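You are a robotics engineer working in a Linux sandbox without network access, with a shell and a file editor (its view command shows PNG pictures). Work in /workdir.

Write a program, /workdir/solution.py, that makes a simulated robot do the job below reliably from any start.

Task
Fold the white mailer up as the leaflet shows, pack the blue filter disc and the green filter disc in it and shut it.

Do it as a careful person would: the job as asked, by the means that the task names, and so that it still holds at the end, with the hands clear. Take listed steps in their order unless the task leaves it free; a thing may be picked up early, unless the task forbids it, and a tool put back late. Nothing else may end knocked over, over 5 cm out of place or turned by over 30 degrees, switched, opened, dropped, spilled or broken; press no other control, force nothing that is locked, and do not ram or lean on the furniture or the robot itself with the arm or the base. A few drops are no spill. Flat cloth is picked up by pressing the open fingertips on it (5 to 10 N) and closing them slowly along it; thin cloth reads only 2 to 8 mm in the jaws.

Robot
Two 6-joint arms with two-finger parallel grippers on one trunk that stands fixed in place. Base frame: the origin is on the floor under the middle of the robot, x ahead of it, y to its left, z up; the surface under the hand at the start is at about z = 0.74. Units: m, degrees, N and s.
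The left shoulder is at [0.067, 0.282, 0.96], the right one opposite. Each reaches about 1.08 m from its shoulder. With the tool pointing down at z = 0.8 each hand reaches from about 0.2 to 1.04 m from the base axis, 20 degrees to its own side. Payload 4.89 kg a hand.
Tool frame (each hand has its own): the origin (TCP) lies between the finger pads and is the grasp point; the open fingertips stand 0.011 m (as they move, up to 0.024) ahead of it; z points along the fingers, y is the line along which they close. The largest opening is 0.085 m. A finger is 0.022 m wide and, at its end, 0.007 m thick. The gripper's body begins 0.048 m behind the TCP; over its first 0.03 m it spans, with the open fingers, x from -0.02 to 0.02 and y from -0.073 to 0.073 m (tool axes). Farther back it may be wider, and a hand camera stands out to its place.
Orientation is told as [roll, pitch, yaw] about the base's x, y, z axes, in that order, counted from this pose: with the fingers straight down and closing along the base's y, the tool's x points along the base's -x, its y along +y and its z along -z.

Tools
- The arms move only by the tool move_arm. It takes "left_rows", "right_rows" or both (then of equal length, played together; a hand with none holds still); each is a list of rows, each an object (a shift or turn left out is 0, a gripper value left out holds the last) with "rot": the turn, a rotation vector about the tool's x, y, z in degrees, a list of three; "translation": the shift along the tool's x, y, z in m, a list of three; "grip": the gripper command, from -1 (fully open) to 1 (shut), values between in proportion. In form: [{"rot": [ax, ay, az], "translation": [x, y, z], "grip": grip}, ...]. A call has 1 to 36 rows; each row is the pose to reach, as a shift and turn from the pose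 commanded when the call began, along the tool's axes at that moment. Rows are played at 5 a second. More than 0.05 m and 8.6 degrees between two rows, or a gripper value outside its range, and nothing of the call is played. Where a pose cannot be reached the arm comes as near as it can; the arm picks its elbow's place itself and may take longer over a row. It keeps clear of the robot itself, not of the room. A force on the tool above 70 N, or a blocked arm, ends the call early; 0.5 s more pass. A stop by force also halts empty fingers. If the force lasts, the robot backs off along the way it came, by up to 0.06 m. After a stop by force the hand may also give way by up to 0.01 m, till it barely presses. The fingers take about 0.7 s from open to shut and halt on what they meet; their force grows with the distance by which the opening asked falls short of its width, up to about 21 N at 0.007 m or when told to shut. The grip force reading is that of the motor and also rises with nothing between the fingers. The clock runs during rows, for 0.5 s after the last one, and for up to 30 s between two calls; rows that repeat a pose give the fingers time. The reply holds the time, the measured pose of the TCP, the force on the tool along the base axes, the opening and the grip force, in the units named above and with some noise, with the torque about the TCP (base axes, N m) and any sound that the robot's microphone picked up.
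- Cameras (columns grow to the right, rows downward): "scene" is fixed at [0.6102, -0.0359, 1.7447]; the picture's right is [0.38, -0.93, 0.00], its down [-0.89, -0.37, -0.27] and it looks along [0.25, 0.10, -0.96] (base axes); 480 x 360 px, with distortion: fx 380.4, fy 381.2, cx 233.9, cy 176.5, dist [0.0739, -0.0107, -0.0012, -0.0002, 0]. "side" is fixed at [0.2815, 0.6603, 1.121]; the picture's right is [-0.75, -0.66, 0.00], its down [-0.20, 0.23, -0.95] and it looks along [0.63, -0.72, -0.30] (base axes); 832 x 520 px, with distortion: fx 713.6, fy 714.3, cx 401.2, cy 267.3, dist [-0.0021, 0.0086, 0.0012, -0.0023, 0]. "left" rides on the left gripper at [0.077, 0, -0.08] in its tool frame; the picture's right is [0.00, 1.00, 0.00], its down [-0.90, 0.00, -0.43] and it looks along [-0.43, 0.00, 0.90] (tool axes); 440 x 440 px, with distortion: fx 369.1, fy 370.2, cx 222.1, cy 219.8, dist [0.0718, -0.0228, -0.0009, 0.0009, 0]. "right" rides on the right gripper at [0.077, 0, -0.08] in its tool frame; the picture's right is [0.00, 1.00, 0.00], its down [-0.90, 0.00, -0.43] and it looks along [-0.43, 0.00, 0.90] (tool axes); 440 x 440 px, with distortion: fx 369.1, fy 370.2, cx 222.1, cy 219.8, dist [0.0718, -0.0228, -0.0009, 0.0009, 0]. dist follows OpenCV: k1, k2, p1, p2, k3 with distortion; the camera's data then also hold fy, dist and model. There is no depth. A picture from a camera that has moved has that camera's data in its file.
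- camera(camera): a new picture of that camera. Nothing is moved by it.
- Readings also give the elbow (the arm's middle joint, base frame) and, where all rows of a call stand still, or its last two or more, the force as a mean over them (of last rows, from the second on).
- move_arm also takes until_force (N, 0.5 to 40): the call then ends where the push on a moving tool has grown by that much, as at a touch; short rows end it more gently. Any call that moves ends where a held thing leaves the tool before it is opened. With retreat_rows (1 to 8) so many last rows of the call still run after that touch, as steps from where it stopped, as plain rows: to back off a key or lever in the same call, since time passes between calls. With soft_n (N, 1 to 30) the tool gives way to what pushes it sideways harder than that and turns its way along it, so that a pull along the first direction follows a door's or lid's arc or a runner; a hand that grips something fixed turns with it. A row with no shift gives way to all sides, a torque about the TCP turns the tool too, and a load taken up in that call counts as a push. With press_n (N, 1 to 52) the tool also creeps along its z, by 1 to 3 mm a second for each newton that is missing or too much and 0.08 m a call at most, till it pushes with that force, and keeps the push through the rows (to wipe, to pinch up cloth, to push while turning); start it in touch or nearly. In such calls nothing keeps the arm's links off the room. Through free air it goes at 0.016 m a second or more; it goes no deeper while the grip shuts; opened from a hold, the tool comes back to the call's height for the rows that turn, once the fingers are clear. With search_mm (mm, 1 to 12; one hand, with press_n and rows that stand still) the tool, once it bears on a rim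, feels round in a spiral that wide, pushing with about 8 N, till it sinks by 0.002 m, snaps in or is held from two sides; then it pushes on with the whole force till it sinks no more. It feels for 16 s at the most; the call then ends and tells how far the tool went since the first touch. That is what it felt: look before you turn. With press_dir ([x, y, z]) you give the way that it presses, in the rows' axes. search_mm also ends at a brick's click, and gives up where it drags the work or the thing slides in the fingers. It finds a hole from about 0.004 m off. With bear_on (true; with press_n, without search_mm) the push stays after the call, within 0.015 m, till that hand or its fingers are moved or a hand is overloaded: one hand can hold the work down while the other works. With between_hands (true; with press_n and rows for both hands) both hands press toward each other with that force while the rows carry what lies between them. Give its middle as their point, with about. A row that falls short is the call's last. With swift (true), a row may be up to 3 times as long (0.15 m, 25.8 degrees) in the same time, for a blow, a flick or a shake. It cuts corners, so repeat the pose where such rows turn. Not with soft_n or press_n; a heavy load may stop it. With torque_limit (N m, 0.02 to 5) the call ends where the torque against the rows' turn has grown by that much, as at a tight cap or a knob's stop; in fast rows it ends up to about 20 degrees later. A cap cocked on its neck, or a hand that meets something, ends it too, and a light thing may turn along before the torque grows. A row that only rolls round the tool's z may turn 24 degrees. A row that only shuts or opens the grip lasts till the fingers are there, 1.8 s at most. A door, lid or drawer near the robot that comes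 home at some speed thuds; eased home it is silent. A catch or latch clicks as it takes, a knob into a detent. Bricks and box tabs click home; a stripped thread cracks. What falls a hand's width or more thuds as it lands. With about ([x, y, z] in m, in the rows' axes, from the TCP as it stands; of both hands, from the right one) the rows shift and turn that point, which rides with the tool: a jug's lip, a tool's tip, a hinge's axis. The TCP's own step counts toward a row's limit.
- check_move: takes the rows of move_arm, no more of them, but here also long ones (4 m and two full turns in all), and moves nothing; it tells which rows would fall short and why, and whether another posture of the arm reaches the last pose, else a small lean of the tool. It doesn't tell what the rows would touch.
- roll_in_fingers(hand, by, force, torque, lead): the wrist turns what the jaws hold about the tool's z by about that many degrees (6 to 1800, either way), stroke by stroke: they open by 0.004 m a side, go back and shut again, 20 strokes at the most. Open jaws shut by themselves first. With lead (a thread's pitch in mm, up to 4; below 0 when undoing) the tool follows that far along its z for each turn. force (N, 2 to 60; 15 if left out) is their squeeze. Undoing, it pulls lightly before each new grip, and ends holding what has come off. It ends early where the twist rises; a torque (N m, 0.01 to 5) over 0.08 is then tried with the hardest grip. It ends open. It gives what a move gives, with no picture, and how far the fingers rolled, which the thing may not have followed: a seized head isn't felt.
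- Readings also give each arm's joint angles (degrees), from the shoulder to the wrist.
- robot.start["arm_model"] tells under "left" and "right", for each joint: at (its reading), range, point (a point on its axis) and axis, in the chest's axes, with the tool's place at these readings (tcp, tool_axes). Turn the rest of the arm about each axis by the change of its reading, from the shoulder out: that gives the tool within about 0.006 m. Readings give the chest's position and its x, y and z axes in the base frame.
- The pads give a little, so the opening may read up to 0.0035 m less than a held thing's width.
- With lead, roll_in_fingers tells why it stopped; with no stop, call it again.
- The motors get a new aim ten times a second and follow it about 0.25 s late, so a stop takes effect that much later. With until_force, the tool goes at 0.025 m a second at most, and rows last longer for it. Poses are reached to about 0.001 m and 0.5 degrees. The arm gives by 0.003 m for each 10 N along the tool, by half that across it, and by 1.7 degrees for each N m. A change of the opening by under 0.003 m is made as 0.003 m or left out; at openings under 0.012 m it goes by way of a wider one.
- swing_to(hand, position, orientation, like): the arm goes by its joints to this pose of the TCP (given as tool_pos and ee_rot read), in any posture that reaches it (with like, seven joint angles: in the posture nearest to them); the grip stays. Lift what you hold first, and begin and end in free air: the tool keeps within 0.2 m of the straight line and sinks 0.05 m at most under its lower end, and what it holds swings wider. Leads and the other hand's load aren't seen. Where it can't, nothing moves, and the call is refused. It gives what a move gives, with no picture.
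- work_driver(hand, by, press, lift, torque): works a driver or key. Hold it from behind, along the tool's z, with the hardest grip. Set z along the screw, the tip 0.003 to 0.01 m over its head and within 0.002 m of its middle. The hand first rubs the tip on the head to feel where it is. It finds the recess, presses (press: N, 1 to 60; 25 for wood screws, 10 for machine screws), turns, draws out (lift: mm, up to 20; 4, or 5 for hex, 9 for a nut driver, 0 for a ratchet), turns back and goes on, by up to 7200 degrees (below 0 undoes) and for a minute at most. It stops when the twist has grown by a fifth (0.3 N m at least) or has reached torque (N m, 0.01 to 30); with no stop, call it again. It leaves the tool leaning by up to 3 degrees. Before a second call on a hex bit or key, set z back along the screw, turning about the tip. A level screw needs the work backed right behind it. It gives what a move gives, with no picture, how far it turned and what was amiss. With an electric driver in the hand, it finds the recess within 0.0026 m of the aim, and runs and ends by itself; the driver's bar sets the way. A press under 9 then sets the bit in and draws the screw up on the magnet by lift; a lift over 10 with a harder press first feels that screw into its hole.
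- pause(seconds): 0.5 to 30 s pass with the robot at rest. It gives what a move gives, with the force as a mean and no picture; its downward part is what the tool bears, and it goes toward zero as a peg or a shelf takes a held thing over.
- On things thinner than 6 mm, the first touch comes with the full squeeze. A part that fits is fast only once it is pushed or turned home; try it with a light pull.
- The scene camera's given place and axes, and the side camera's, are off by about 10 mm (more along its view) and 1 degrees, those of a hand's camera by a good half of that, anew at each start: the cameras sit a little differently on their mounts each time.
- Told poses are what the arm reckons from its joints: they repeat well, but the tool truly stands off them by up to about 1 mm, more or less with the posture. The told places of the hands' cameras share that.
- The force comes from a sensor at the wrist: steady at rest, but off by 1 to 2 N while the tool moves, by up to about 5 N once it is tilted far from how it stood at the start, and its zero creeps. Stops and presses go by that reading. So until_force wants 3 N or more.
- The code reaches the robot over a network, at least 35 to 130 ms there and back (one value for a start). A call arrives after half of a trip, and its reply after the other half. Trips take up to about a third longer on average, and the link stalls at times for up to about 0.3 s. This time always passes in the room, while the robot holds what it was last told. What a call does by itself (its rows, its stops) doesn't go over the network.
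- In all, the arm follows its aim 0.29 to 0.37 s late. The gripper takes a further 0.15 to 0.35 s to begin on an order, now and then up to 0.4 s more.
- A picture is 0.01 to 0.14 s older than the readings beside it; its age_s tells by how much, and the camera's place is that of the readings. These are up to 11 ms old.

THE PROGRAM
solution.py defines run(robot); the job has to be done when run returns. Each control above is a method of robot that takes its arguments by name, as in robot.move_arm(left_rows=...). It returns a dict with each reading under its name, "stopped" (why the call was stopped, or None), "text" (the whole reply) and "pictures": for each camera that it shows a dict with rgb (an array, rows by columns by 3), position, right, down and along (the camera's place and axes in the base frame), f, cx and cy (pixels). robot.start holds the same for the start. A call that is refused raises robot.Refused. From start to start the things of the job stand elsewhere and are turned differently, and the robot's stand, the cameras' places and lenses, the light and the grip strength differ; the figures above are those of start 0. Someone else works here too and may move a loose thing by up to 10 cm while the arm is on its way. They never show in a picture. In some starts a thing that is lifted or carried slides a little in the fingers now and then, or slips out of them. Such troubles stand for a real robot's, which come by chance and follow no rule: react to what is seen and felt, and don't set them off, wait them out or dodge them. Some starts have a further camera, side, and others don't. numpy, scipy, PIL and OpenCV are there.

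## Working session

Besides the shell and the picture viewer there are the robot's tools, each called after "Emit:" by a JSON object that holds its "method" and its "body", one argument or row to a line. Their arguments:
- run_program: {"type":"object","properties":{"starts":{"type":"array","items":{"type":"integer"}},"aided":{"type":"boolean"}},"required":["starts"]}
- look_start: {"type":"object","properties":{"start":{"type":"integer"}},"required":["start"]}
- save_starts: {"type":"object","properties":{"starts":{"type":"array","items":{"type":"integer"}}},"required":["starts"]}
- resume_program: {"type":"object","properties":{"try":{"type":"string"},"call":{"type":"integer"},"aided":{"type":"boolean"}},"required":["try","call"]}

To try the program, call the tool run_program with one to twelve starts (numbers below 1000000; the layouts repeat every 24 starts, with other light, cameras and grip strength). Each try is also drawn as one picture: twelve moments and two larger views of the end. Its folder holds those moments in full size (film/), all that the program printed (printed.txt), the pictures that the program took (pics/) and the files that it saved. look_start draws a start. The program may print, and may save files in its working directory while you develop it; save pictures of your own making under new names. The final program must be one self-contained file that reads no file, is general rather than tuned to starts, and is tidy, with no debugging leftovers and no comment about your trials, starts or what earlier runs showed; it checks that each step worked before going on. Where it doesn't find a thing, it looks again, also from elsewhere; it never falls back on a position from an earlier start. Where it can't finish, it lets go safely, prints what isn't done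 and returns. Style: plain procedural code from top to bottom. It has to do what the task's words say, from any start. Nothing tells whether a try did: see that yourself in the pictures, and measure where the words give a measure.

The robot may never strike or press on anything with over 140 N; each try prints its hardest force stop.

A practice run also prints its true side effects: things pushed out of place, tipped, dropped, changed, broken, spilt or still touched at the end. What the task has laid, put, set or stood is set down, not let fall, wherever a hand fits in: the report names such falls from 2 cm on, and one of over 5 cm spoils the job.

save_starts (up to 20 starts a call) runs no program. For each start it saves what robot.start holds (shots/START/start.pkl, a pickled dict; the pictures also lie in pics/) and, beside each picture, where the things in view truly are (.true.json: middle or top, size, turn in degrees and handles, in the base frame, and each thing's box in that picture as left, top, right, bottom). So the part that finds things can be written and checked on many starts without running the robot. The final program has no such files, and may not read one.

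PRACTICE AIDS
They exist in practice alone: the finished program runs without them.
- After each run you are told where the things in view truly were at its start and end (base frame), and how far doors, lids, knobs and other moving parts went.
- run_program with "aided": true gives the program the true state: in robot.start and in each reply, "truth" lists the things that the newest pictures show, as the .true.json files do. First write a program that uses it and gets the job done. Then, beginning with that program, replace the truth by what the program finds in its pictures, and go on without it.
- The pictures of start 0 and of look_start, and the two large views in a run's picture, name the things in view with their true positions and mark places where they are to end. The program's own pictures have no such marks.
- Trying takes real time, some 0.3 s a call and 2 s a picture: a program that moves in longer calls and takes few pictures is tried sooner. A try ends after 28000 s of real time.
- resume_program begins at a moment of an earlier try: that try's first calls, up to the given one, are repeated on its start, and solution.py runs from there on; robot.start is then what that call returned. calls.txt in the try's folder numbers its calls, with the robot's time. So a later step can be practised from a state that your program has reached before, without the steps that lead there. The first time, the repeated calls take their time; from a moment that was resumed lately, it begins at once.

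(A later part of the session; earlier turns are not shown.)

```bash
cd /workdir; cat src/p3.py src/p4.py
```

```text
# ---------------------------------------------------------------- finding things

HAND_FOR = {"blue": LEFT, "green": RIGHT}


def survey_pose(hand, x, y, camera=180, height=340):
    return within_reach(hand, on_table(at(x, y, height, lean(camera), OPEN)))


def rough_blank(pictures):
    """The flat blank's frame from the picture that matches it best, or None."""
    matches = [(*search(p, BLANK, np.array([800.0, 0, 0]), np.arange(-180, 180, 4)), p) for p in pictures]
    frame, score, picture = max(matches, key=lambda match: match[1])
    return fit([picture], BLANK, frame)[0] if score > 0.5 else None


def survey():
    """Find the blank, and learn from several views of it how the cameras sit on their mounts."""
    for spread in (0, 350, 150):
        if spread:
            play({hand: [survey_pose(hand, 620, -hand * spread, height=400)] for hand in NAME})
        frame = rough_blank([snap("scene")] + [snap(name) for name in NAME.values() if spread])
        if frame is not None:
            break
    need(frame is not None, "the mailer was not found")
    x, y, _ = to_base(CENTROID, frame)
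    pictures = []
    for back, side, swivel, height in ((110, 150, 0, 340), (20, 160, 85, 340), (20, 140, 85, 100), (70, 140, 0, 70)):
        play({hand: [survey_pose(hand, x - back, y - hand * side, 180 + hand * swivel, height)] for hand in NAME})
        pictures += [snap(name) for name in NAME.values()]
    play({hand: [raised(hand, 120), survey_pose(hand, 560, -hand * 400)] for hand in NAME})
    pictures.append(snap("scene"))
    state["frame"], count, _ = fit(pictures, BLANK, frame, (30, 14, 7, 4, 3), calibrate=True)
    note_discs(pictures[::-1])
    return count > 400


def feel_edge():
    """Measure the table's edge by touching it beside the blank."""
    y = to_base(CENTROID, state["frame"])[1] + 300
    axes, rim = lean(180, 20, 180), np.array([-11, 0, 0])

    def probe(x, z):
        return on_table(at(x, y, z, axes, 0, rim))

    for x in (520, 480, 440):
        play({LEFT: [probe(x, 120), probe(x, 20)]})
        if not play({LEFT: [probe(x, -12)]}, step=5, until_force=10):
            break
    for _ in range(4):
        play({LEFT: [probe(x + 250, -12)]}, step=5, until_force=6)
        before = force(LEFT)[0]
        shift(LEFT, 4 * X)
        felt = before - force(LEFT)[0] > 4
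        if felt:
            break
    state["edge"] = x + measured(LEFT)[0][0] - probe(x, -12)[0][0]
    shift(LEFT, -20 * X)
    shift(LEFT, 160 * Z)
    need(felt, "the table's edge was not found")


def stand_by(*hands):
    """Take hands up and out to their own sides."""
    play({hand: [raised(hand, 240), survey_pose(hand, state["edge"] + 20, 50 - hand * 360, height=280)]
          for hand in hands})


def note_discs(pictures):
    """Remember where these pictures show the discs; the last picture that shows one counts."""
    for picture in pictures:
        for colour in HAND_FOR:
            if (place := spot_disc(picture, colour)) is not None:
                state["disc"][colour] = place


def find_disc(colour):
    """Where a disc lies. If that is not known, its hand looks for it over several places."""
    hand = HAND_FOR[colour]
    for x, y in ((680, 300), (780, 150), (560, 400), (780, 400), (700, -100), (560, 100)):
        if colour not in state["disc"]:
            stand_by(-hand)
            play({hand: [raised(hand, 280), survey_pose(hand, x, -hand * y)]})
            note_discs([snap("scene"), snap(NAME[hand])])
    need(colour in state["disc"], "the %s disc was not found" % colour)
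    return state["disc"][colour]


# ---------------------------------------------------------------- handling the discs

def disc_pose(place, z, tilt, gap):
    return on_table(at(*place, z, lean(180, tilt, 180), gap))


def holds_disc(hand):
    return 48 < width(hand) < 59


def pick_disc(colour, tilt):
    """Take a disc by its rim, the hand leaning back by at least tilt; tells whether it is held."""
    hand, place = HAND_FOR[colour], find_disc(colour)
    del state["disc"][colour]
    for height in (170, 55, 55, 55):
        while spare_reach(hand, disc_pose(place, 7, tilt, OPEN)) < 5 and tilt < 45:
            tilt += 3
        above = disc_pose(place - [(height - 7) * np.tan(np.radians(tilt)), 0], height, tilt, OPEN)
        play({hand: [within_reach(hand, above)]})
        seen = spot_disc(snap(NAME[hand]), colour)
        if seen is None:
            return False
        moved, place = np.linalg.norm(seen - place), seen
        if height < 100 and moved < 6:
            break
    play({hand: [disc_pose(place, 26, tilt, OPEN)]})
    if not play({hand: [disc_pose(place, 7, tilt, OPEN)]}, step=5, until_force=10):
        play({hand: [(*disc_pose(place, 7, tilt, 55)[:2], gap) for gap in (60, 0, 0)]})
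    shift(hand, 16 * Z)
    return holds_disc(hand)


def carry(hand, *poses):
    """Move a held disc; stops at once if it slips out, and tells whether it is still held."""
    play({hand: [(place, axes, None) for place, axes, _ in poses]}, step=30, carrying=True)
    return holds_disc(hand)


def set_down(hand, pose):
    """Lower a held disc until it stands, then open the fingers just clear of it."""
    for _ in range(3):
        play({hand: [(pose[0] - 3 * Z, pose[1], None)]}, step=4, until_force=5)
        if measured(hand)[0][2] < pose[0][2] + 4:
            break
    held = holds_disc(hand)
    shift(hand, Z)
    grip(hand, 61, 3)
    return held


# ---------------------------------------------------------------- laying the blank at the edge

CENTROID = np.array([0, 53.0, 0])
NOOKS = {"front": (134.0, -60.5, -45), "back": (134.0, 60.5, 45), "flap": (73.6, 213.5, 35)}
NOOK_PAIRS = [((side, "front"), (-side, kind)) for side in NAME for kind in ("back", "flap")]
FREE_DEPTH = 420


def work_frame(inset=28):
    return np.array([state["edge"] + inset, 70.0, -90.0])


def nook_pose(hand, nook, frame, away=0, z=None):
    """The open hand with one finger's pad in a hollow corner of the blank, or a way off it."""
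    side, kind = nook
    x, y, facing = NOOKS[kind]
    facing = facing if side == RIGHT else 180 - facing
    spot = np.array([side * x, y]) + away * heading(facing)
    if z is None:
        z = -0.3 - np.clip(state["edge"] - to_base([*spot, 0], frame)[0] - 16, 0, 5)
    return in_frame(frame, at(*spot, z, lean(facing - 90 * hand, 6, facing), OPEN, (0, -hand * OPEN / 2, 0)))


def stroke_frames(start, spin):
    """Frames along which the blank slides to a free place, turns there and, if square, goes on."""
    goal = work_frame()
    square = abs(wrap(start[2] + spin - goal[2])) < 0.01
    first, last = to_base(CENTROID, start)[:2], to_base(CENTROID, goal)[:2]
    middle = last + [2 * abs(spin), 0] if square and abs(spin) < 20 else last + [54, 0]
    stops = [[*first, start[2]], [*middle, start[2]], [*middle, start[2] + spin]]
    if square:
        stops.append([*last, start[2] + spin])
    frames = [np.array(start)]
    for a, b in zip(np.array(stops), np.array(stops[1:])):
        for x, y, yaw in np.linspace(a, b, int(max(np.linalg.norm(b[:2] - a[:2]) / 15, abs(b[2] - a[2]) / 5)) + 2)[1:]:
            frames.append(np.array([*to_base(-CENTROID, (x, y, yaw))[:2], yaw]))
    return frames


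def plan_stroke(start):
    """The corners for the two hands, and the frames, that turn the blank farthest toward square."""
    plans = []
    for pair in NOOK_PAIRS:
        nooks = dict(zip(NAME, sorted(pair, key=lambda nook: -nook_pose(LEFT, nook, start)[0][1])))
        for part in np.linspace(1, 0, 13):
            frames, spare = stroke_frames(start, part * wrap(work_frame()[2] - start[2])), np.inf
            for i, frame in list(enumerate(frames))[::-1][::3] + [(0, start)]:
                left, right = (nook_pose(hand, nooks[hand], frame, 6 if i else 20) for hand in NAME)
                depths = np.array([left[0][0], right[0][0]]) - state["edge"]
                spare = min(spare, spare_reach(LEFT, left), spare_reach(RIGHT, right), left[0][1] - right[0][1] - 130,
                            depths.min() + 50, FREE_DEPTH - 50 - depths.max())
            plans.append((100 * part + min(spare, 4) + 3 * min(spare, 0), nooks, frames))
            if spare > 4:
                break
    return max(plans, key=lambda plan: plan[0])[1:]


def swept_points():
    """Points of the table that the blank and the hands pass over in laying and folding it."""
    points, frame = [], state["frame"]
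    for _ in range(4):
        nooks, frames = plan_stroke(frame)
        for frame in frames:
            points.append(to_base(BLANK["points"][::3], frame))
            for hand, nook in nooks.items():
                place, axes, _ = nook_pose(hand, nook, frame, 20)
                points.append(place + np.outer([-55, -25, 0, 25, 55], axes[:, 1]))
        if np.allclose(frame[:2], work_frame()[:2]):
            break
    folding = [(x, y, 0) for x in range(-260, 261, 20) for y in range(-20, 290 if x < 80 else 170, 20)]
    return np.vstack(points + [to_base(folding, work_frame())])[:, :2]


def clear_disc(colour):
    """Set a disc aside, if it lies where the blank or the hands will pass."""
    hand, swept = HAND_FOR[colour], swept_points()

    def room(place):
        return np.linalg.norm(swept - place, axis=1).min() - 27.5

    for _ in range(5):
        place = find_disc(colour)
        if room(place) > 15 and spare_reach(hand, disc_pose(place, 7, PACKING_TILT, OPEN)) > 8:
            return
        spots = [np.array([state["edge"] + x, 50 - hand * y]) for x in range(120, 341, 20) for y in range(300, 441, 20)]
        spots = [spot for spot in spots if spare_reach(hand, disc_pose(spot, 7, 12, OPEN)) > 5]
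        spot = max(spots, key=lambda spot: min(room(spot), 45) - 0.05 * np.linalg.norm(spot - place))
        stand_by(-hand)
        if pick_disc(colour, 12):
            axes = state["aim"][hand][1]
            pose = on_table(at(*spot, 7, axes, 55))
            if carry(hand, (pose[0] + 16 * Z, axes, None)) and set_down(hand, pose):
                state["disc"][colour] = spot
        shift(hand, 40 * Z)
        stand_by(hand)
    raise Unfinished("the %s disc could not be set aside" % colour)


def locate_blank():
    """Update the flat blank's frame; searches the whole table if it is not where it was."""
    for _ in range(2):
        pictures = [snap(name) for name in ("scene", *NAME.values())]
        frame, count, doubt = fit(pictures, BLANK, state["frame"])
        if count < 150 and (rough := rough_blank(pictures)) is not None:
            frame, count, doubt = fit(pictures, BLANK, rough)
        if count >= 150:
            state["frame"] = frame
            return pictures
        stand_by(*NAME)
    raise Unfinished("the mailer was lost from sight")


def stroke():
    """Hold the blank between a finger of each hand and slide it, unless it has just been moved."""
    nooks, frames = plan_stroke(state["frame"])
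    above = {hand: [within_reach(hand, nook_pose(hand, nook, frames[0], 24, 90))] for hand, nook in nooks.items()}
    play(above)
    play({hand: [nook_pose(hand, nook, frames[0], 24, 30)] for hand, nook in nooks.items()})
    locate_blank()
    if not near(state["frame"], frames[0], 6, 3):
        play(above)
        return
    play({hand: [nook_pose(hand, nook, frames[0], away) for away in (24, 16, 9, 4)]
          + [nook_pose(hand, nook, frame) for frame in frames + frames[-1:] * 2]
          for hand, nook in nooks.items()}, step=16)
    state["frame"] = frames[-1]
    play({hand: [nook_pose(hand, nook, frames[-1], 5), nook_pose(hand, nook, frames[-1], 8, 25),
                 within_reach(hand, nook_pose(hand, nook, frames[-1], 12, 150))] for hand, nook in nooks.items()})
    note_discs(locate_blank())


def near(frame, other, distance, angle):
    return np.linalg.norm(frame[:2] - other[:2]) < distance and abs(wrap(frame[2] - other[2])) < angle


def lay_blank():
    for _ in range(8):
        for colour in HAND_FOR:
            clear_disc(colour)
        stroke()
        if near(state["frame"], work_frame(), 4, 1.5):
            return
    raise Unfinished("the blank could not be laid at the table's edge")


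# ---------------------------------------------------------------- folding the walls

LOOKING = at(-140, -10, 235, lean(180), OPEN)


def look(shape, hands=(LEFT, RIGHT)):
    """Look at the mailer from above its ends and update its frame; gives the pictures."""
    for _ in range(3):
        play({hand: [on_mailer(hand, LOOKING)] for hand in hands})
        pictures = [snap(NAME[hand]) for hand in hands]
        frame, count, doubt = fit(pictures, shape, state["frame"])
        if count >= 25 and doubt < 1.5:
            state["frame"] = frame
            play({hand: [(*state["aim"][hand], 0)] for hand in hands})
            return pictures
        stand_by(*hands)
        frame, score = search(snap("scene"), shape, state["frame"], np.arange(-45, 46, 3))
        if np.linalg.norm(frame[:2] - state["frame"][:2]) < 150:
            state["frame"] = frame
    raise Unfinished("the mailer was lost from sight")


def on_wall(side, angle, radius, x, axes, depth=13, offset=(0, 0, 0)):
    """The fingertips a depth outside the back (side 1) or front (-1) wall, raised to an angle."""
    c, s = heading(angle)
    return at(x, side * (51.5 + radius * c + depth * s), 1.5 + radius * s - depth * c, axes, 0, offset)


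def press_to(hand, pose, most=58):
    """Go to a pose against the card's spring, making up for the give of the arm."""
    work(hand, pose, step=5)
    for _ in range(3):
        short, push = on_mailer(hand, pose)[0] - measured(hand)[0], np.linalg.norm(force(hand))
        if np.linalg.norm(short) < 1.5 or push > most - 4:
            return
        shift(hand, short * min(1.3, (most - push) / 3.5 / np.linalg.norm(short)), step=3)


def hold_base(hand):
    axes = lean(180, 14, 205)
    work(hand, at(-50, -16, 120, axes), at(-32, -3, 55, axes), at(-25, 0, 22, axes))
    work(hand, at(-22, 1, 7, axes), step=10)
    bear_down(hand, 35)


def free_base(hand):
    axes = lean(180, 14, 205)
    shift(hand, 22 * Z, step=25)
    work(hand, at(-32, -3, 55, axes), at(-50, -16, 120, axes), LOOKING)


def hold_side_panel(hand):
    axes = lean(180, 15, 180)
    work(hand, at(-165, 5, 30, axes))
    work(hand, at(-165, 5, 7, axes), step=10)
    bear_down(hand, 35)


def hold_flat_base():
    work(RIGHT, at(-25, -5, 30, lean(-90)), step=25)
    work(RIGHT, at(-25, -5, 5, lean(-90)), step=6)
    bear_down(RIGHT, 30)


def raise_back_wall():
    """Tip the blank over the table's edge, put a finger under its lid and lift that."""
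    upright, level = lean(-90), lean(-90, 70, 180)
    play({RIGHT: [on_mailer(RIGHT, at(-25, -82, z, upright)) for z in (90, 10)],
          LEFT: [on_mailer(LEFT, at(x, 238, z, level)) for x, z in ((-120, 110), (-105, 45))]})
    work(RIGHT, at(-25, -80, -13, upright), step=6)
    work(LEFT, at(-45, 238, 42, level), step=20)
    work(RIGHT, at(-25, -82, 14, upright), step=5)
    work(RIGHT, at(-25, -70, 30, upright))
    hold_flat_base()
    work(LEFT, *[on_wall(1, angle, 187, -45, level) for angle in range(20, 91, 10)], step=35)
    work(LEFT, *[on_wall(1, angle, 187, -45, level) for angle in range(80, 29, -10)], at(-130, 200, 110, level),
         at(-150, 60, 170, lean(-90, 30, 180)))
    shift(RIGHT, 40 * Z, step=25)


def raise_front_wall():
    """Lift the front wall from below, where it overhangs the table."""
    axes = lean(-110, 42, -110)
    work(RIGHT, at(-45, -15, 110, lean(-90)))
    hold_flat_base()
    work(LEFT, at(-110, -120, 110, axes), at(-50, -138, 30, axes), at(-50, -138, -15, axes), at(-50, -108, -28, axes))
    work(LEFT, *[on_wall(-1, angle, 46, -50, axes) for angle in range(0, 91, 10)], step=15)
    work(LEFT, *[on_wall(-1, angle, 46, -50, axes) for angle in (70, 50, 35)], at(-70, -130, 60, axes),
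         at(-110, -110, 130, axes), step=30)
    shift(RIGHT, 40 * Z, step=25)


def crease_back_wall():
    """Fold the back wall over and press it down, so that it springs back to upright."""
    level, slanted, steep = lean(-90, 70, 180), lean(-120, 42, 150), lean(-120, 25, 150)
    hold_side_panel(RIGHT)
    work(LEFT, at(-160, 60, 170, lean(-90, 30, 180)), at(-140, 215, 120, level),
         on_wall(1, 22, 187, -110, level), on_wall(1, 22, 187, -45, level))
    work(LEFT, *[on_wall(1, angle, 187, -45, level) for angle in range(30, 131, 10)], step=35)
    work(LEFT, on_wall(1, 128, 150, -45, lean(-100, 60, 165)), on_wall(1, 126, 100, -45, slanted),
         on_wall(1, 124, 54, -30, slanted, 11), step=15)
    work(LEFT, *[at(-30, y, z, steep) for y, z in ((22, 47), (14, 42), (7, 35))], step=6)
    press_to(LEFT, at(-30, 2, 19, steep))
    work(LEFT, *[on_wall(1, *way, slanted, 14) for way in ((140, 48, -40), (115, 48, -50), (90, 50, -70), (70, 70, -110))],
         at(-170, 110, 110, slanted), at(-190, 60, 175, slanted), step=25)
    shift(RIGHT, 40 * Z, step=25)


def crease_front_wall():
    """Fold the front wall over and press it down, so that it springs back to upright."""
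    axes, corner = lean(-90, 45, -90), np.array([11, 0, 0])
    hold_side_panel(RIGHT)
    work(LEFT, at(-90, -140, 110, axes), at(45, -130, 50, axes), on_wall(-1, 30, 54, 45, axes, 14))
    work(LEFT, *[on_wall(-1, angle, radius, 45, axes, depth) for angle, radius, depth in
                 ((50, 55, 14), (70, 55, 13), (90, 54, 12), (110, 53, 11), (122, 52, 10))], step=12)
    work(LEFT, *[on_wall(-1, angle, 51, 45, axes, 1.5, corner) for angle in (130, 140, 150)], step=8)
    press_to(LEFT, on_wall(-1, 164, 51, 45, axes, 1.5, corner))
    work(LEFT, *[on_wall(-1, angle, 46, 45, axes, 14) for angle in (140, 115, 90, 75)], at(-60, -120, 100, axes), step=25)
    shift(RIGHT, 40 * Z, step=25)


def fold_ears(hand):
    """Sweep the two ears of one end inward and nearly onto their walls."""
    axes = lean(-90, 55, 180)
    hold_base(-hand)
    for side in (1, -1):
        def way(*points):
            return [at(x, side * y, z, axes) for x, y, z in points]

        work(hand, *way((-170, 60, 120), (-160, 110, 110), (-130, 112, 50), (-104, 104, 14)))
        work(hand, *way(*[(x, y, 11) for x, y in ((-104, 85), (-107, 65), (-107, 45), (-100, 29), (-86, 21), (-70, 19),
                                                  (-57, 23), (-50, 29), (-49, 32), (-49, 32), (-49, 32))]), step=10)
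        work(hand, *way((-52, 24, 11), (-72, 16, 11), (-92, 14, 14), (-125, 14, 40), (-160, 10, 90)), step=25)
    free_base(-hand)


# ---------------------------------------------------------------- rolling the side walls

def pinch_front_wall(hand):
    """Take the front wall, which squares it, and bring the box to where its ends overhang most."""
    axes = lean(180, 15, 180)
    work(hand, at(-62, -56, 120, axes, 45), at(-47, -54, 80, axes, 45), at(-42, -52, 32, axes, 45), step=30)
    work(hand, *[at(-42, -51.5, 32, axes, gap) for gap in (30, 15, 0, 0)])
    need(1.5 < width(hand) < 5, "the front wall could not be gripped")
    state["frame"] = work_frame(21)
    work(hand, at(-42, -51.5, 31.5, axes), step=5)


def free_front_wall(hand):
    grip(hand, 40)
    work(hand, at(-57, -52, 122, lean(180, 15, 180), 40), LOOKING, step=30)


def square_back_wall(hand):
    """Set the back wall upright by the tuck flap, which stands high above it."""
    axes = lean(180)
    work(hand, at(-140, 20, 235, axes, OPEN), at(-100, 70, 250, axes, OPEN), at(-30, 72, 240, axes, OPEN))
    work(hand, at(-30, 72, 200, axes, OPEN), step=20)
    work(hand, *[at(-30, 59, 200, axes, gap) for gap in (60, 45, 30, 18, 6, 6, 6, 6)])
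    grip(hand, 40)
    work(hand, at(-30, 59, 245, axes, 40), at(-170, -20, 200, lean(-135, 30, -135), 72))


def on_side_wall(z, gap):
    """The outer finger's pad on the outer face of the side wall."""
    return at(-84.7 + max(gap, 9.6) / 2, 0, z, lean(-90, 15, -90), gap)


def roll_side_wall(hand):
    """Scoop up the side panel, roll it over the ears and drive its tab home. Ends gripping it."""
    def inner_finger(x, y, z, tilt=55):
        return at(x, y, z, lean(-90, tilt, -90), 72, (0, -36, 0))

    beyond = state["edge"] - max(to_base([(hand * x, 0, 0) for x in (190, 265)], state["frame"])[:, 0]) - 10
    work(hand, inner_finger(-195, -66, 70), inner_finger(-195, -66, -22), inner_finger(-195, beyond, -24))
    work(hand, inner_finger(-195, beyond, 14), inner_finger(-192, -25, 22), step=10)
    work(hand, *[inner_finger(-83.2 - 108 * c - 9 * s, -25, 1.5 + 108 * s - 9 * c)
                 for c, s in map(heading, range(30, 91, 10))], step=20)
    work(hand, inner_finger(-72, -20, 108, 48), inner_finger(-55, -14, 100, 40), inner_finger(-46, -10, 86, 35),
         inner_finger(-44, -8, 72, 28), inner_finger(-43, -5, 55, 22), inner_finger(-43, 0, 36, 15), step=7)
    state["clicked"] = False
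    work(hand, at(-75, 0, 28, lean(-90, 15, -90), 50), *[on_side_wall(22, 36)] * 3, step=10)
    for z, gap in ((22, 30), (24, 24), (27, 19), (30, 14), (32, 0)):
        work(hand, on_side_wall(z, gap))
    need(8 < width(hand) < 12, "the %s side wall did not roll over" % NAME[hand])
    for z in range(22, -15, -6):
        work(hand, on_side_wall(z, 0), step=3)
        if state["clicked"] or force(hand)[2] > 50 or measured(hand)[0][2] < on_mailer(hand, on_side_wall(18, 0))[0][2]:
            break
    shift(hand, measured(hand)[0] - state["aim"][hand][0] - 3 * Z)


def seat_side_wall(hand):
    """Let go of a side wall and press on its top, so that its tab goes fully home."""
    axes = lean(-90, 15, -90)
    grip(hand, 36, 3)
    work(hand, at(-80, -12, 86, axes, 36), step=20)
    work(hand, *[at(-79, 10, 82, axes)] * 4, at(-79, 10, 73, axes))
    bear_down(hand, 40)
    shift(hand, 25 * Z, step=25)
    work(hand, at(-100, -20, 120, axes), LOOKING)


def draw_box_in(hand):
    """With a side wall in the grip, bring the box wholly onto the table."""
    by = np.array([34, 50, 0])
    shift(hand, by + 2 * Z, step=10)
    state["frame"] = state["frame"] + by
    shift(hand, -3 * Z)
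```

```bash
cd /workdir; cat src/p5.py src/p9.py src/shim.py src/build.sh
```

```text
# ---------------------------------------------------------------- packing

PACKING_TILT = 20


def in_box(x, y, z, swivel, gap=55):
    """A pose in the mailer's frame, the same for either hand, leaning away from the lid."""
    back = max(0, z - 24) * np.tan(np.radians(PACKING_TILT)) * heading(swivel - 90)
    return in_frame(state["frame"], at(x + back[0], y + back[1], z, lean(swivel - 90, PACKING_TILT, swivel - 90), gap))


def pack_disc(colour, x, y, swivel):
    """Set a disc down in the box; the gripper fits in only near its middle."""
    hand = HAND_FOR[colour]
    for _ in range(6):
        stand_by(-hand)
        if pick_disc(colour, PACKING_TILT):
            way = [in_box(hand * 190, 10, 26, 0), in_box(hand * 160, 10, 92, swivel), in_box(x, y, 92, swivel),
                   in_box(x, y, 26, swivel)]
            if carry(hand, *way) and set_down(hand, in_box(x, y, 10, swivel)):
                play({hand: [in_box(x, y, 34, swivel, 61)]})
                return
        play({hand: [raised(hand, 130)]})
        stand_by(hand)
    raise Unfinished("the %s disc could not be packed" % colour)


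def push_disc_aside(hand):
    """Slide the first disc over to make room for the second, but not under the wing or the flap."""
    def pusher(x, y, z):
        return in_frame(state["frame"], at(x, y, z, lean(-67, 24, -93)))

    play({hand: [(*in_box(-4, 10, 34, 13)[:2], gap) for gap in (30, 0, 0)] + [pusher(27, 18, 30), pusher(27, 25, 12)]},
         step=15)
    play({hand: [pusher(-1, 8, 12)]}, step=5)
    play({hand: [pusher(5, 11, 14), pusher(5, -22, 100)]}, step=25)


def pack():
    pack_disc("blue", -9, 4, 13)
    push_disc_aside(LEFT)
    look(BOX)
    pack_disc("green", 19, 15, -30)
    play({RIGHT: [in_box(19, 15, 99, -30, 61)]}, step=25)
    look(BOX)


# ---------------------------------------------------------------- shutting

def pinch_side_wall(hand):
    """Hold the box by a side wall, from the front so that the lid has room."""
    axes = lean(-90, 45, -90)
    work(hand, at(-170, -90, 140, lean(-90, 30, -90), 36), at(-80, -55, 100, axes, 36))
    work(hand, at(-80, -16, 60, axes, 36), at(-80, 1, 43, axes, 36), step=20)
    work(hand, *[at(-80, 1, 44, axes)] * 2)
    need(8 < width(hand) < 12, "the box could not be held")
    shift(hand, -3 * Z)


def unpinch_side_wall(hand):
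    axes = lean(-90, 45, -90)
    work(hand, at(-80, 1, 44, axes))
    grip(hand, 20)
    work(hand, at(-80, -17, 64, axes, 20), at(-82, -60, 92, axes, 20), at(-190, -90, 140, lean(-90, 30, -90), 20), step=25)


def on_lid(angle, along, out=0):
    """The (y, z) of a point of the lid, which stands upright at angle 0 and is shut at 90."""
    c, s = heading(angle)
    return np.array([51.5 - along * s + out * c, 64.5 + along * c + out * s])


def on_flap(lid, flap, along, out=0):
    return on_lid(lid, 99.6) + on_lid(lid + flap, along, out) - on_lid(0, 0)


def crease_wing(hand):
    """Hook a wing round and pinch it flat onto the lid, so that it springs back to square."""
    axes = lean(0, 65, 180)

    def hook(x, y, gap=64, z=116):
        return at(x, y, z, axes, gap, (0, gap / 2, 0))

    work(hand, at(-190, 40, 150, lean(-45, 50, 180), 64), hook(-170, 85, z=140), hook(-112, 80))
    work(hand, hook(-112, 45), hook(-106, 25), hook(-92, 14), hook(-72, 12), hook(-54, 18), hook(-43, 24), step=8)
    work(hand, hook(-43, 26, 40), hook(-43, 32, 28), hook(-43, 39, 19), *[hook(-43, 45, 11)] * 5)
    work(hand, hook(-43, 34, 30), hook(-46, 22, 50), hook(-60, 14), hook(-80, 12), hook(-140, 12), step=12)
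    work(hand, hook(-170, 12, z=135), at(-190, 0, 160, lean(-80, 30, 180), 64))


def crease_flap(hand):
    """Bend the tuck flap only so far that it will spring against the front wall and hold the lid."""
    def fork(angle, gap, x=-45):
        return at(x, *on_flap(-3, angle, 40) - [0, 0.27 * (x + 45)], lean(0, 75, 180) @ turn(Z, angle), gap)

    work(hand, at(-190, 20, 210, lean(-45, 45, 180), 50), fork(0, 50, -130))
    work(hand, fork(0, 50), step=20)
    work(hand, *[fork(0, 10)] * 2)
    work(hand, *[fork(angle, 10) for angle in range(8, 129, 8)], *[fork(128, 10)] * 3)
    work(hand, *[fork(angle, 10) for angle in range(120, 63, -8)])
    work(hand, *[fork(64, 40)] * 2)
    work(hand, fork(64, 40, -140), step=25)


def roof(angle):
    """One fingertip on the lid, the other on the flap, which it keeps tucked under."""
    rear, front = on_lid(angle, 59.6, 1.5), on_flap(angle, 118, 29, 1.5)
    tilt = np.degrees(np.arctan2(*(rear - front)[::-1]))
    return at(-10, *(rear + front) / 2, lean(180, tilt, -90), np.linalg.norm(rear - front))


def behind_lid(angle, along, tilt):
    """The rear fingertip on the lid's outer face."""
    gap = roof(0)[2]
    return at(-10, *on_lid(angle, along, 1.5) - heading(tilt) * gap / 2, lean(180, tilt, -90), gap)


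def shut_lid(hand):
    """Lower the lid with the flap tucked under; the other hand lets go once the wings are in."""
    gap = roof(0)[2]
    work(hand, at(-170, 10, 240, lean(-90, 30, 180), gap), at(-110, 50, 240, lean(180, 15, 150), gap),
         behind_lid(-14, 130, -20))
    work(hand, behind_lid(-12, 92, -22), step=15)
    work(hand, behind_lid(-3, 80, -23), behind_lid(8, 68, -23), roof(20), roof(26), step=6)
    unpinch_side_wall(-hand)
    work(hand, *map(roof, range(32, 69, 6)), roof(68), step=4)
    work(hand, behind_lid(72, 64, 5), *[behind_lid(angle, 68, -15) for angle in (76, 82, 88, 92, 92)], step=5)
    shift(hand, 30 * Z, step=8)
    shift(hand, 60 * Z)


def begin(robot):
    cameras = ("scene", *NAME.values())
    state.update(robot=robot, reply=robot.start, clicked=False, disc={}, mount={name: np.zeros(6) for name in cameras},
                 white={name: np.array([185.0, 178.0, 166.0]) for name in cameras})
    state["aim"] = {hand: measured(hand) for hand in NAME}


STEPS = [lambda: (survey(), feel_edge(), lay_blank()),
         lambda: (raise_back_wall(), look(STRIP)),
         lambda: (raise_front_wall(), look(STRIP)),
         lambda: (crease_back_wall(), look(STRIP)),
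         lambda: (crease_front_wall(), look(STRIP)),
         lambda: (fold_ears(LEFT), look(STRIP)),
         lambda: (fold_ears(RIGHT), look(STRIP)),
         lambda: (pinch_front_wall(LEFT), square_back_wall(RIGHT), roll_side_wall(RIGHT), free_front_wall(LEFT),
                  roll_side_wall(LEFT), seat_side_wall(RIGHT), draw_box_in(LEFT), seat_side_wall(LEFT), look(BOX)),
         pack,
         lambda: (pinch_side_wall(LEFT), crease_wing(RIGHT), unpinch_side_wall(LEFT), look(BOX)),
         lambda: (pinch_side_wall(RIGHT), crease_flap(LEFT), crease_wing(LEFT), shut_lid(LEFT), look(BOX), stand_by(*NAME), snap("scene"))]


def run(robot):
    begin(robot)
    for i, step in enumerate(STEPS):
        step()
        mark(i)


# ======== development shim ========
import sys as _sys, time as _time, pickle as _pickle, traceback as _tb
np.set_printoptions(precision=1, suppress=True, linewidth=220)
_T = {}; _A = {}
def log(*a):
    if state.get('echo'): print(*a)
    else: print(*a, file=open('log.txt', 'a'))
def _inM(p):
    f = state.get('frame', np.zeros(3)); return turn(Z, f[2]).T @ (np.array(p) - [f[0], f[1], TABLE])
def _take(r):
    T = {t['name'].replace('white mailer ', '').replace('white ', ''): t for t in r.get('truth', [])}
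    if T: _T.clear(); _T.update(T)
    return T
def _true_frame():
    m = _T.get('mailer')
    if not m: return None
    A = [(0, 0)]; B = [m['centre'][:2]]; a = np.radians(m['yaw'])
    for n, v in {'left outer wall': (-83.2, 0), 'right outer wall': (83.2, 0), 'front wall': (0, -51.5), 'back wall': (0, 51.5)}.items():
        if n in _T: A.append(v); B.append(_T[n]['pivot'][:2])
    for s, n in ((-1, 'left'), (1, 'right')):
        if n + ' wall top' in _T and abs(_T.get(n + ' outer wall', {'now': 9})['now']) < 3:
            A.append((146.3 * s, 0)); B.append(_T[n + ' wall top']['pivot'][:2])
            if n + ' inner wall' in _T: A.append((153 * s, 0)); B.append(_T[n + ' inner wall']['pivot'][:2])
    A = np.array(A, float); B = np.array(B) * 1000
    if len(A) > 3:
        a0 = A - A.mean(0); b0 = B - B.mean(0); a = np.arctan2((a0[:, 0] * b0[:, 1] - a0[:, 1] * b0[:, 0]).sum(), (a0 * b0).sum())
    return np.array([*(B - A @ turn(Z, np.degrees(a))[:2, :2].T).mean(0), np.degrees(a)])
def _status(full=False):
    f = _true_frame(); s = ''
    if f is not None and 'frame' in state:
        v = np.array([*_inM([*f[:2], 0])[:2], wrap(f[2] - state['frame'][2]), _T['mailer']['tilt']])
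        if full or np.abs(v - _A.get(0, 0)).max() > 0.9: s = 'off %.1f %.1f %.1f t%d' % tuple(v); _A[0] = v
    for n, t in sorted(_T.items()):
        if 'now' in t and (full and abs(t['now']) > 1.5 or abs(t['now'] - _A.get(n, 0)) > 1.9):
            s += ' %s=%.0f' % (''.join(w[0] for w in n.split()).upper(), t['now']); _A[n] = t['now']
    for c in ('blue', 'green'):
        t = _T.get(c + ' filter disc')
        if t:
            p = np.round(np.array(t['centre']) * 1000)
            if full or np.abs(p - state.get('_' + c, 0)).max() > 1.5: s += ' %s:%d,%d,%d t%s' % (c, *(turn(Z, f[2]).T @ (p - [*f[:2], TABLE]) if f is not None and np.linalg.norm(p[:2] - f[:2]) < 120 else p - TABLE * Z), t.get('tilt')); state['_' + c] = p
    return s
def _caller():
    f = _sys._getframe(2)
    while f.f_code.co_name in ('play', 'work', 'shift', 'grip', 'bear_down', 'snap', '<listcomp>', '<dictcomp>', '<lambda>', 'move_arm', 'camera'): f = f.f_back
    return '%s:%d' % (f.f_code.co_name, f.f_lineno)
def mark(tag):
    log('==', tag, state.get('frame'), 'edge', state.get('edge'), _status(True))
    _pickle.dump({k: v for k, v in state.items() if k not in ('robot', 'reply')}, open('state_%d.pkl' % state['robot'].n, 'wb'))
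class _Spy:
    def __init__(s, r): s.r = r; s.start = r.start; s.Refused = r.Refused; s.n = 0; _take(r.start)
    def camera(s, camera):
        r = s.r.camera(camera=camera); s.n += 1; _take(r); return r
    def __getattr__(s, k): return getattr(s.r, k)
    def move_arm(s, **k):
        r = s.r.move_arm(**k); s.n += 1; _take(r); state['reply'] = r; out = []
        for h in NAME:
            if NAME[h] + '_rows' in k:
                p, R = measured(h); w = width(h); p = _inM(p + R[:, 2] * (np.sqrt(57.5 ** 2 - (w / 2 - 5.7) ** 2) - 33))
                out.append('%s[%.0f %.0f %.0f] F[%.0f %.0f %.0f] w%.1f' % (NAME[h][0].upper(), *p, *(turn(Z, state.get('frame', [0, 0, 0])[2]).T @ force(h)), w))
        extra = [l[:110] for l in r['text'].split('\n') if l and not l.startswith(('time', 'left_', 'right_', 'chest', 'left joints', 'right joints', 'stops so'))]
        hits = getattr(s.r, 'hits', None) if state.get('echo') else None
        log('%d %s t%.0f' % (s.n, _caller(), r['time']), *out, '|', _status(), extra or '', {'/'.join(k): float(v) for k, v in hits.items()} if hits else '')
        if state.get('echo'): s.r.hits = {}; s.r.snap(_caller())
        return r
_fit, _begin, _run, _spot = fit, begin, run, spot_disc
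def fit(pictures, shape, frame, *a, **k):
    t = _time.time(); r = _fit(pictures, shape, frame, *a, **k)
    if shape is not DISC:
        f = _true_frame(); e = '' if f is None else 'err %.1f %.1f %.2f' % (*(r[0] - f)[:2], wrap(r[0][2] - f[2]))
        log('   fit', _caller(), r[0], r[1], '%.2f' % r[2], e, '%.1fs' % (_time.time() - t), *([v for v in state['mount'].values()] if k.get('calibrate') else []))
    return r
def spot_disc(picture, colour):
    r = _spot(picture, colour); t = _T.get(colour + ' filter disc')
    log('   disc', colour, picture['camera'], r, 'err', None if r is None or not t else r - 1000 * np.array(t['centre'][:2])); return r
def begin(robot): _begin(_Spy(robot))
def run(robot):
    try: _run(robot)
    except Exception: log(_tb.format_exc()); print(_tb.format_exc()[-400:])
#!/bin/bash
cd /workdir/src
if [ "$1" = final ]; then cat p[0-9].py > ../solution.py; else cat p[0-9].py shim.py $@ > ../solution.py; fi
python -m py_compile ../solution.py
```

```bash
cd /workdir; tail -40 runs/032_start3/log.txt | cut -c1-260; echo ------; tail -30 runs/032_start20/log.txt | cut -c1-260
```

```text
147 roll_side_wall:831 t286 L[-232 -30 -23] F[-1 1 -2] w72.5 |   
148 roll_side_wall:832 t288 L[-228 -26 22] F[-2 0 -2] w72.5 | off 0.0 3.0 -1.1 t2 LIW=5 LOW=16 LWT=6  
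149 roll_side_wall:833 t290 L[-128 -25 110] F[-2 2 -2] w71.9 | off 0.7 1.4 -0.2 t1  
150 roll_side_wall:835 t295 L[-79 -0 37] F[-0 1 2] w72.8 | off 0.3 1.6 0.0 t0 LBE=90 LIW=32 LOW=90 LWT=99  
151 roll_side_wall:838 t296 L[-67 1 21] F[0 1 1] w36.0 |  LIW=50  
152 roll_side_wall:840 t298 L[-70 -0 22] F[-0 1 -0] w30.4 |  LIW=55  
153 roll_side_wall:840 t299 L[-73 0 24] F[-1 -0 -0] w24.5 |  LIW=62  
154 roll_side_wall:840 t301 L[-75 0 27] F[2 1 -2] w21.7 | off -0.9 1.2 -0.3 t1 LIW=74 LWT=90  
155 roll_side_wall:840 t302 L[-77 -0 29] F[0 0 -2] w16.1 | off -0.9 1.0 -0.3 t2 LIW=96 LWT=76  
156 roll_side_wall:840 t304 L[-81 -0 30] F[2 1 -5] w9.6 |  LIW=110 LWT=70  
157 roll_side_wall:843 t305 L[-80 0 25] F[-1 0 3] w9.3 | off -0.4 1.2 -0.4 t0  
158 roll_side_wall:843 t307 L[-80 1 24] F[-6 -5 20] w9.6 |  LIW=100 LWT=80 ['heard: click'] 
159 roll_side_wall:846 t308 L[-80 1 24] F[-5 -3 9] w9.6 |   
160 seat_side_wall:852 t310 R[80 2 21] F[-0 1 -0] w36.3 |  RIW=96  
161 seat_side_wall:853 t311 R[80 -13 84] F[-1 1 -1] w36.3 |   
162 seat_side_wall:854 t313 R[79 11 73] F[0 2 0] w0.0 |   
163 seat_side_wall:855 t315 R[78 10 67] F[2 -6 40] w0.0 |  RIW=85 RWT=94  
164 seat_side_wall:856 t316 R[80 11 72] F[-0 2 -1] w0.0 |   
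Traceback (most recent call last):
  File "solution.py", line 1103, in run
    try: _run(robot)
         ~~~~^^^^^^^
  File "solution.py", line 1023, in run
    step()
    ~~~~^^
  File "solution.py", line 1014, in <lambda>
    roll_side_wall(LEFT), seat_side_wall(RIGHT), draw_box_in(LEFT), seat_side_wall(LEFT), look(BOX)),
                          ~~~~~~~~~~~~~~^^^^^^^
  File "solution.py", line 856, in seat_side_wall
    shift(hand, 25 * Z, step=25)
    ~~~~~^^^^^^^^^^^^^^^^^^^^^^^
  File "solution.py", line 160, in shift
    return play({hand: [(place + by, axes, gap)]}, **options)
  File "solution.py", line 122, in play
    need(not short, "a hand could not reach its place")
    ~~~~^^^^^^^^^^^^^^^^^^^^^^^^^^^^^^^^^^^^^^^^^^^^^^^
  File "solution.py", line 29, in need
    raise Unfinished(trouble)
<run_path>.Unfinished: a hand could not reach its place

------
90 crease_back_wall:758 t155 L[-30 10 40] F[2 7 11] w0.0 | off -0.1 -3.2 1.2 t0 BW=141 LBE=-7 RBE=-7  
91 press_to:687 t156 L[-30 5 34] F[1 4 34] w0.0 |  BW=148 LBE=-22 RBE=-22  
92 press_to:692 t158 L[-29 3 29] F[-0 -2 37] w0.0 |  BW=154 LBE=-38 RBE=-38  
93 press_to:692 t159 L[-29 0 21] F[1 -7 34] w0.0 |  BW=162 LBE=-67 RBE=-67  
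94 press_to:692 t160 L[-30 5 21] F[-0 0 8] w0.0 |  LBE=-76 RBE=-77 ['stopped in row 1 (left hand): the force on the tool passed its limit at 70 N (the readings are from after the '] 
Traceback (most recent call last):
  File "solution.py", line 1103, in run
    try: _run(robot)
         ~~~~^^^^^^^
  File "solution.py", line 1023, in run
    step()
    ~~~~^^
  File "solution.py", line 1009, in <lambda>
    lambda: (crease_back_wall(), look(STRIP)),
             ~~~~~~~~~~~~~~~~^^
  File "solution.py", line 759, in crease_back_wall
    press_to(LEFT, at(-30, 2, 19, steep))
    ~~~~~~~~^^^^^^^^^^^^^^^^^^^^^^^^^^^^^
  File "solution.py", line 692, in press_to
    shift(hand, short * min(1.3, (most - push) / 3.5 / np.linalg.norm(short)), step=3)
    ~~~~~^^^^^^^^^^^^^^^^^^^^^^^^^^^^^^^^^^^^^^^^^^^^^^^^^^^^^^^^^^^^^^^^^^^^^^^^^^^^^
  File "solution.py", line 160, in shift
    return play({hand: [(place + by, axes, gap)]}, **options)
  File "solution.py", line 119, in play
    need("until_force" in options, "a hand was stopped: " + stopped)
    ~~~~^^^^^^^^^^^^^^^^^^^^^^^^^^^^^^^^^^^^^^^^^^^^^^^^^^^^^^^^^^^^
  File "solution.py", line 29, in need
    raise Unfinished(trouble)
<run_path>.Unfinished: a hand was stopped: stopped in row 1 (left hand): the force on the tool passed its limit at 70 N (the readings are from after the stop); the commanded pose is now the measured one
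```

```bash
cd /workdir; for s in 1 2 3 5 14 20; do echo == $s; grep -E "^   (fit|disc)" runs/032_start$s/log.txt | grep -v "None" | cut -c1-150 | awk '{printf "%s\n",$0}' | head -60 | grep -E "survey|look|pick" ; done | head -150
```

```text
== 1
   fit survey:406 [ 749.5   16.7 -117.5] 1468 0.08 err -0.5 0.7 -0.54 0.9s [-1.3  5.4 12.  -0.   0.6  0.4] [-3.8  1.2 12.8 -0.3 -0.1  0.6] [-2.8 -2.9 
   fit look:667 [594.   68.1 -90.6] 156 0.35 err -0.6 -1.6 -0.37 0.0s
   fit look:667 [596.1  69.4 -91.5] 152 0.28 err -0.6 -0.8 -0.46 0.0s
   fit look:667 [593.2  70.9 -90.4] 177 0.28 err -0.8 0.9 -0.43 0.0s
   fit look:667 [600.2  69.3 -92.4] 177 0.25 err -0.4 -0.7 -0.60 0.0s
   fit look:667 [601.   69.6 -92.1] 173 0.28 err -0.8 -0.4 -0.47 0.0s
   fit look:667 [602.   69.  -92.2] 164 0.29 err -0.6 -1.0 -0.44 0.0s
   fit look:667 [626.3 120.1 -90.4] 148 0.32 err -0.7 -0.6 -0.44 0.0s
   fit look:667 [626.2 120.2 -90.4] 147 0.33 err -0.8 -0.4 -0.41 0.0s
   fit look:667 [626.5 119.9 -90.3] 143 0.29 err -0.5 -0.7 -0.31 0.0s
   fit look:667 [625.2 118.5 -91. ] 139 0.35 err -0.5 -0.5 -1.02 0.0s
   fit look:667 [619.1 118.9 -91.2] 154 0.35 err -1.6 -0.4 -0.24 0.0s
== 2
   fit survey:406 [855.2 -41.9  66.9] 1477 0.07 err -0.8 -0.9 -0.12 0.7s [-0.3 -5.4 22.6 -0.2  0.4  0.7] [ 0.7  1.9 22.1  0.1  0.1  0.3] [-1.9 -4.5  8
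   fit look:667 [595.7  69.5 -91.1] 163 0.23 err 0.1 -1.0 -0.11 0.0s
   fit look:667 [597.1  70.5 -91.8] 162 0.24 err -0.2 -0.5 -0.16 0.0s
   fit look:667 [594.   71.  -90.6] 174 0.29 err -0.2 -0.0 -0.24 0.0s
   fit look:667 [600.7  69.7 -92.5] 196 0.24 err -0.3 -0.9 -0.20 0.0s
   fit look:667 [601.7  70.1 -92.2] 189 0.32 err -0.3 -0.9 -0.19 0.0s
   fit look:667 [602.5  70.  -92.4] 174 0.31 err -0.3 -0.8 -0.26 0.0s
   fit look:667 [627.1 118.2 -90.2] 137 0.29 err -0.9 -1.2 -0.18 0.0s
   fit look:667 [627.3 118.  -90.1] 135 0.26 err -0.7 -1.4 -0.13 0.0s
   fit look:667 [627.1 118.3 -90.2] 135 0.28 err -0.9 -1.0 -0.17 0.0s
   fit look:667 [626.8 116.4 -90.5] 130 0.28 err -0.6 -1.3 -0.49 0.0s
   fit look:667 [621.9 116.9 -90.7] 139 0.26 err -1.1 -0.8 -0.67 0.0s
== 3
   fit survey:406 [ 777.    77.7 -141.9] 1477 0.10 err 0.0 -2.3 0.13 0.6s [-5.7 13.8  9.1  0.5  0.4  0.2] [-0.9 -0.1 11.5 -0.8  0.5  0. ] [ 5.6  2.8  
   fit look:667 [644.5  68.1 -89.4] 160 0.23 err -0.3 -1.9 0.18 0.0s
   fit look:667 [646.   68.3 -90.2] 162 0.21 err -0.6 -2.0 0.03 0.0s
   fit look:667 [643.   68.5 -89. ] 180 0.24 err -0.2 -1.9 0.11 0.0s
   fit look:667 [649.   68.4 -90.7] 186 0.24 err -0.6 -2.0 0.26 0.0s
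   fit look:667 [649.9  68.2 -90.5] 166 0.29 err -0.3 -2.4 0.15 0.0s
   fit look:667 [650.7  68.4 -90.6] 170 0.25 err -0.3 -2.2 0.14 0.0s
== 5
   fit survey:406 [ 807.  -105.    27.2] 1547 0.07 err 0.0 -0.0 0.17 0.8s [-2.1 -5.1 -3.1 -0.3  0.2  0. ] [4.8 4.5 3.7 0.1 0.3 0.8] [-1.7  3.2 -2.1 -0
   fit look:667 [644.2  69.2 -90.4] 147 0.20 err -0.6 -0.9 0.02 0.0s
   fit look:667 [645.6  69.  -91. ] 151 0.18 err -0.8 -1.4 0.01 0.0s
   fit look:667 [642.1  70.4 -89.7] 159 0.34 err -0.8 -0.2 -0.02 0.0s
   fit look:667 [648.5  69.5 -91.3] 189 0.20 err -0.7 -1.1 0.02 0.0s
   fit look:667 [649.7  69.5 -91.1] 179 0.18 err -0.7 -1.1 -0.07 0.0s
   fit look:667 [650.4  69.9 -91.2] 167 0.21 err -0.6 -1.1 -0.02 0.0s
   fit look:667 [677.5 117.4 -90. ] 138 0.30 err -0.5 -0.9 -0.03 0.0s
   fit look:667 [677.5 117.7 -90. ] 130 0.31 err -0.5 -0.6 -0.04 0.0s
   fit look:667 [677.6 117.3 -90. ] 129 0.33 err -0.4 -1.0 -0.03 0.0s
   fit look:667 [678.3 116.9 -89.9] 125 0.33 err -0.7 -1.1 0.11 0.0s
   fit look:667 [674.2 116.4 -90. ] 138 0.32 err -0.8 -0.9 -0.02 0.0s
== 14
   fit survey:406 [ 850.7 -138.2   95.2] 1427 0.09 err -0.3 0.8 0.23 0.8s [ 2.1 -0.4 31.7  0.2 -0.1  0.4] [-5.7  3.9  1.9 -0.3  0.  -0.4] [-1.1  1.7  
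   fit look:667 [595.2  69.4 270. ] 163 0.31 err -0.3 -0.6 0.51 0.0s
   fit look:667 [597.2  70.2 269. ] 156 0.27 err -0.4 -0.1 0.39 0.0s
   fit look:667 [594.5  71.2 270.1] 174 0.30 err -0.3 0.8 0.48 0.0s
   fit look:667 [603.6  70.  267.6] 207 0.31 err -0.4 -0.4 0.29 0.0s
   fit look:667 [604.8  71.1 267.8] 180 0.31 err -0.2 0.1 0.57 0.0s
   fit look:667 [605.4  70.2 267.7] 175 0.28 err -0.6 -0.6 0.41 0.0s
   fit look:667 [627.3 119.9 -89.6] 164 0.28 err -0.7 0.9 0.45 0.0s
   fit look:667 [627.  119.6 -89.5] 160 0.30 err -1.0 0.6 0.49 0.0s
   fit look:667 [627.  119.7 -89.6] 163 0.28 err -1.0 0.7 0.43 0.0s
   fit look:667 [627.4 120.1 -89.5] 154 0.31 err -0.6 0.5 0.53 0.0s
   fit look:667 [620.5 121.2 -88.9] 168 0.27 err -0.5 0.2 0.07 0.0s
== 20
   fit survey:406 [869.7 -33.3  79.4] 1464 0.07 err -0.3 -0.3 -0.60 0.9s [-4.5 -1.2  8.  -0.9 -0.1 -0.3] [-2.1 -0.2  5.4 -0.3 -0.6  0.6] [-1.7 -1.1  5
   fit look:667 [695.5  70.3 -90.1] 164 0.23 err 0.1 0.7 0.07 0.0s
   fit look:667 [697.6  69.9 -91. ] 174 0.39 err 0.1 -0.1 -0.03 0.0s
```

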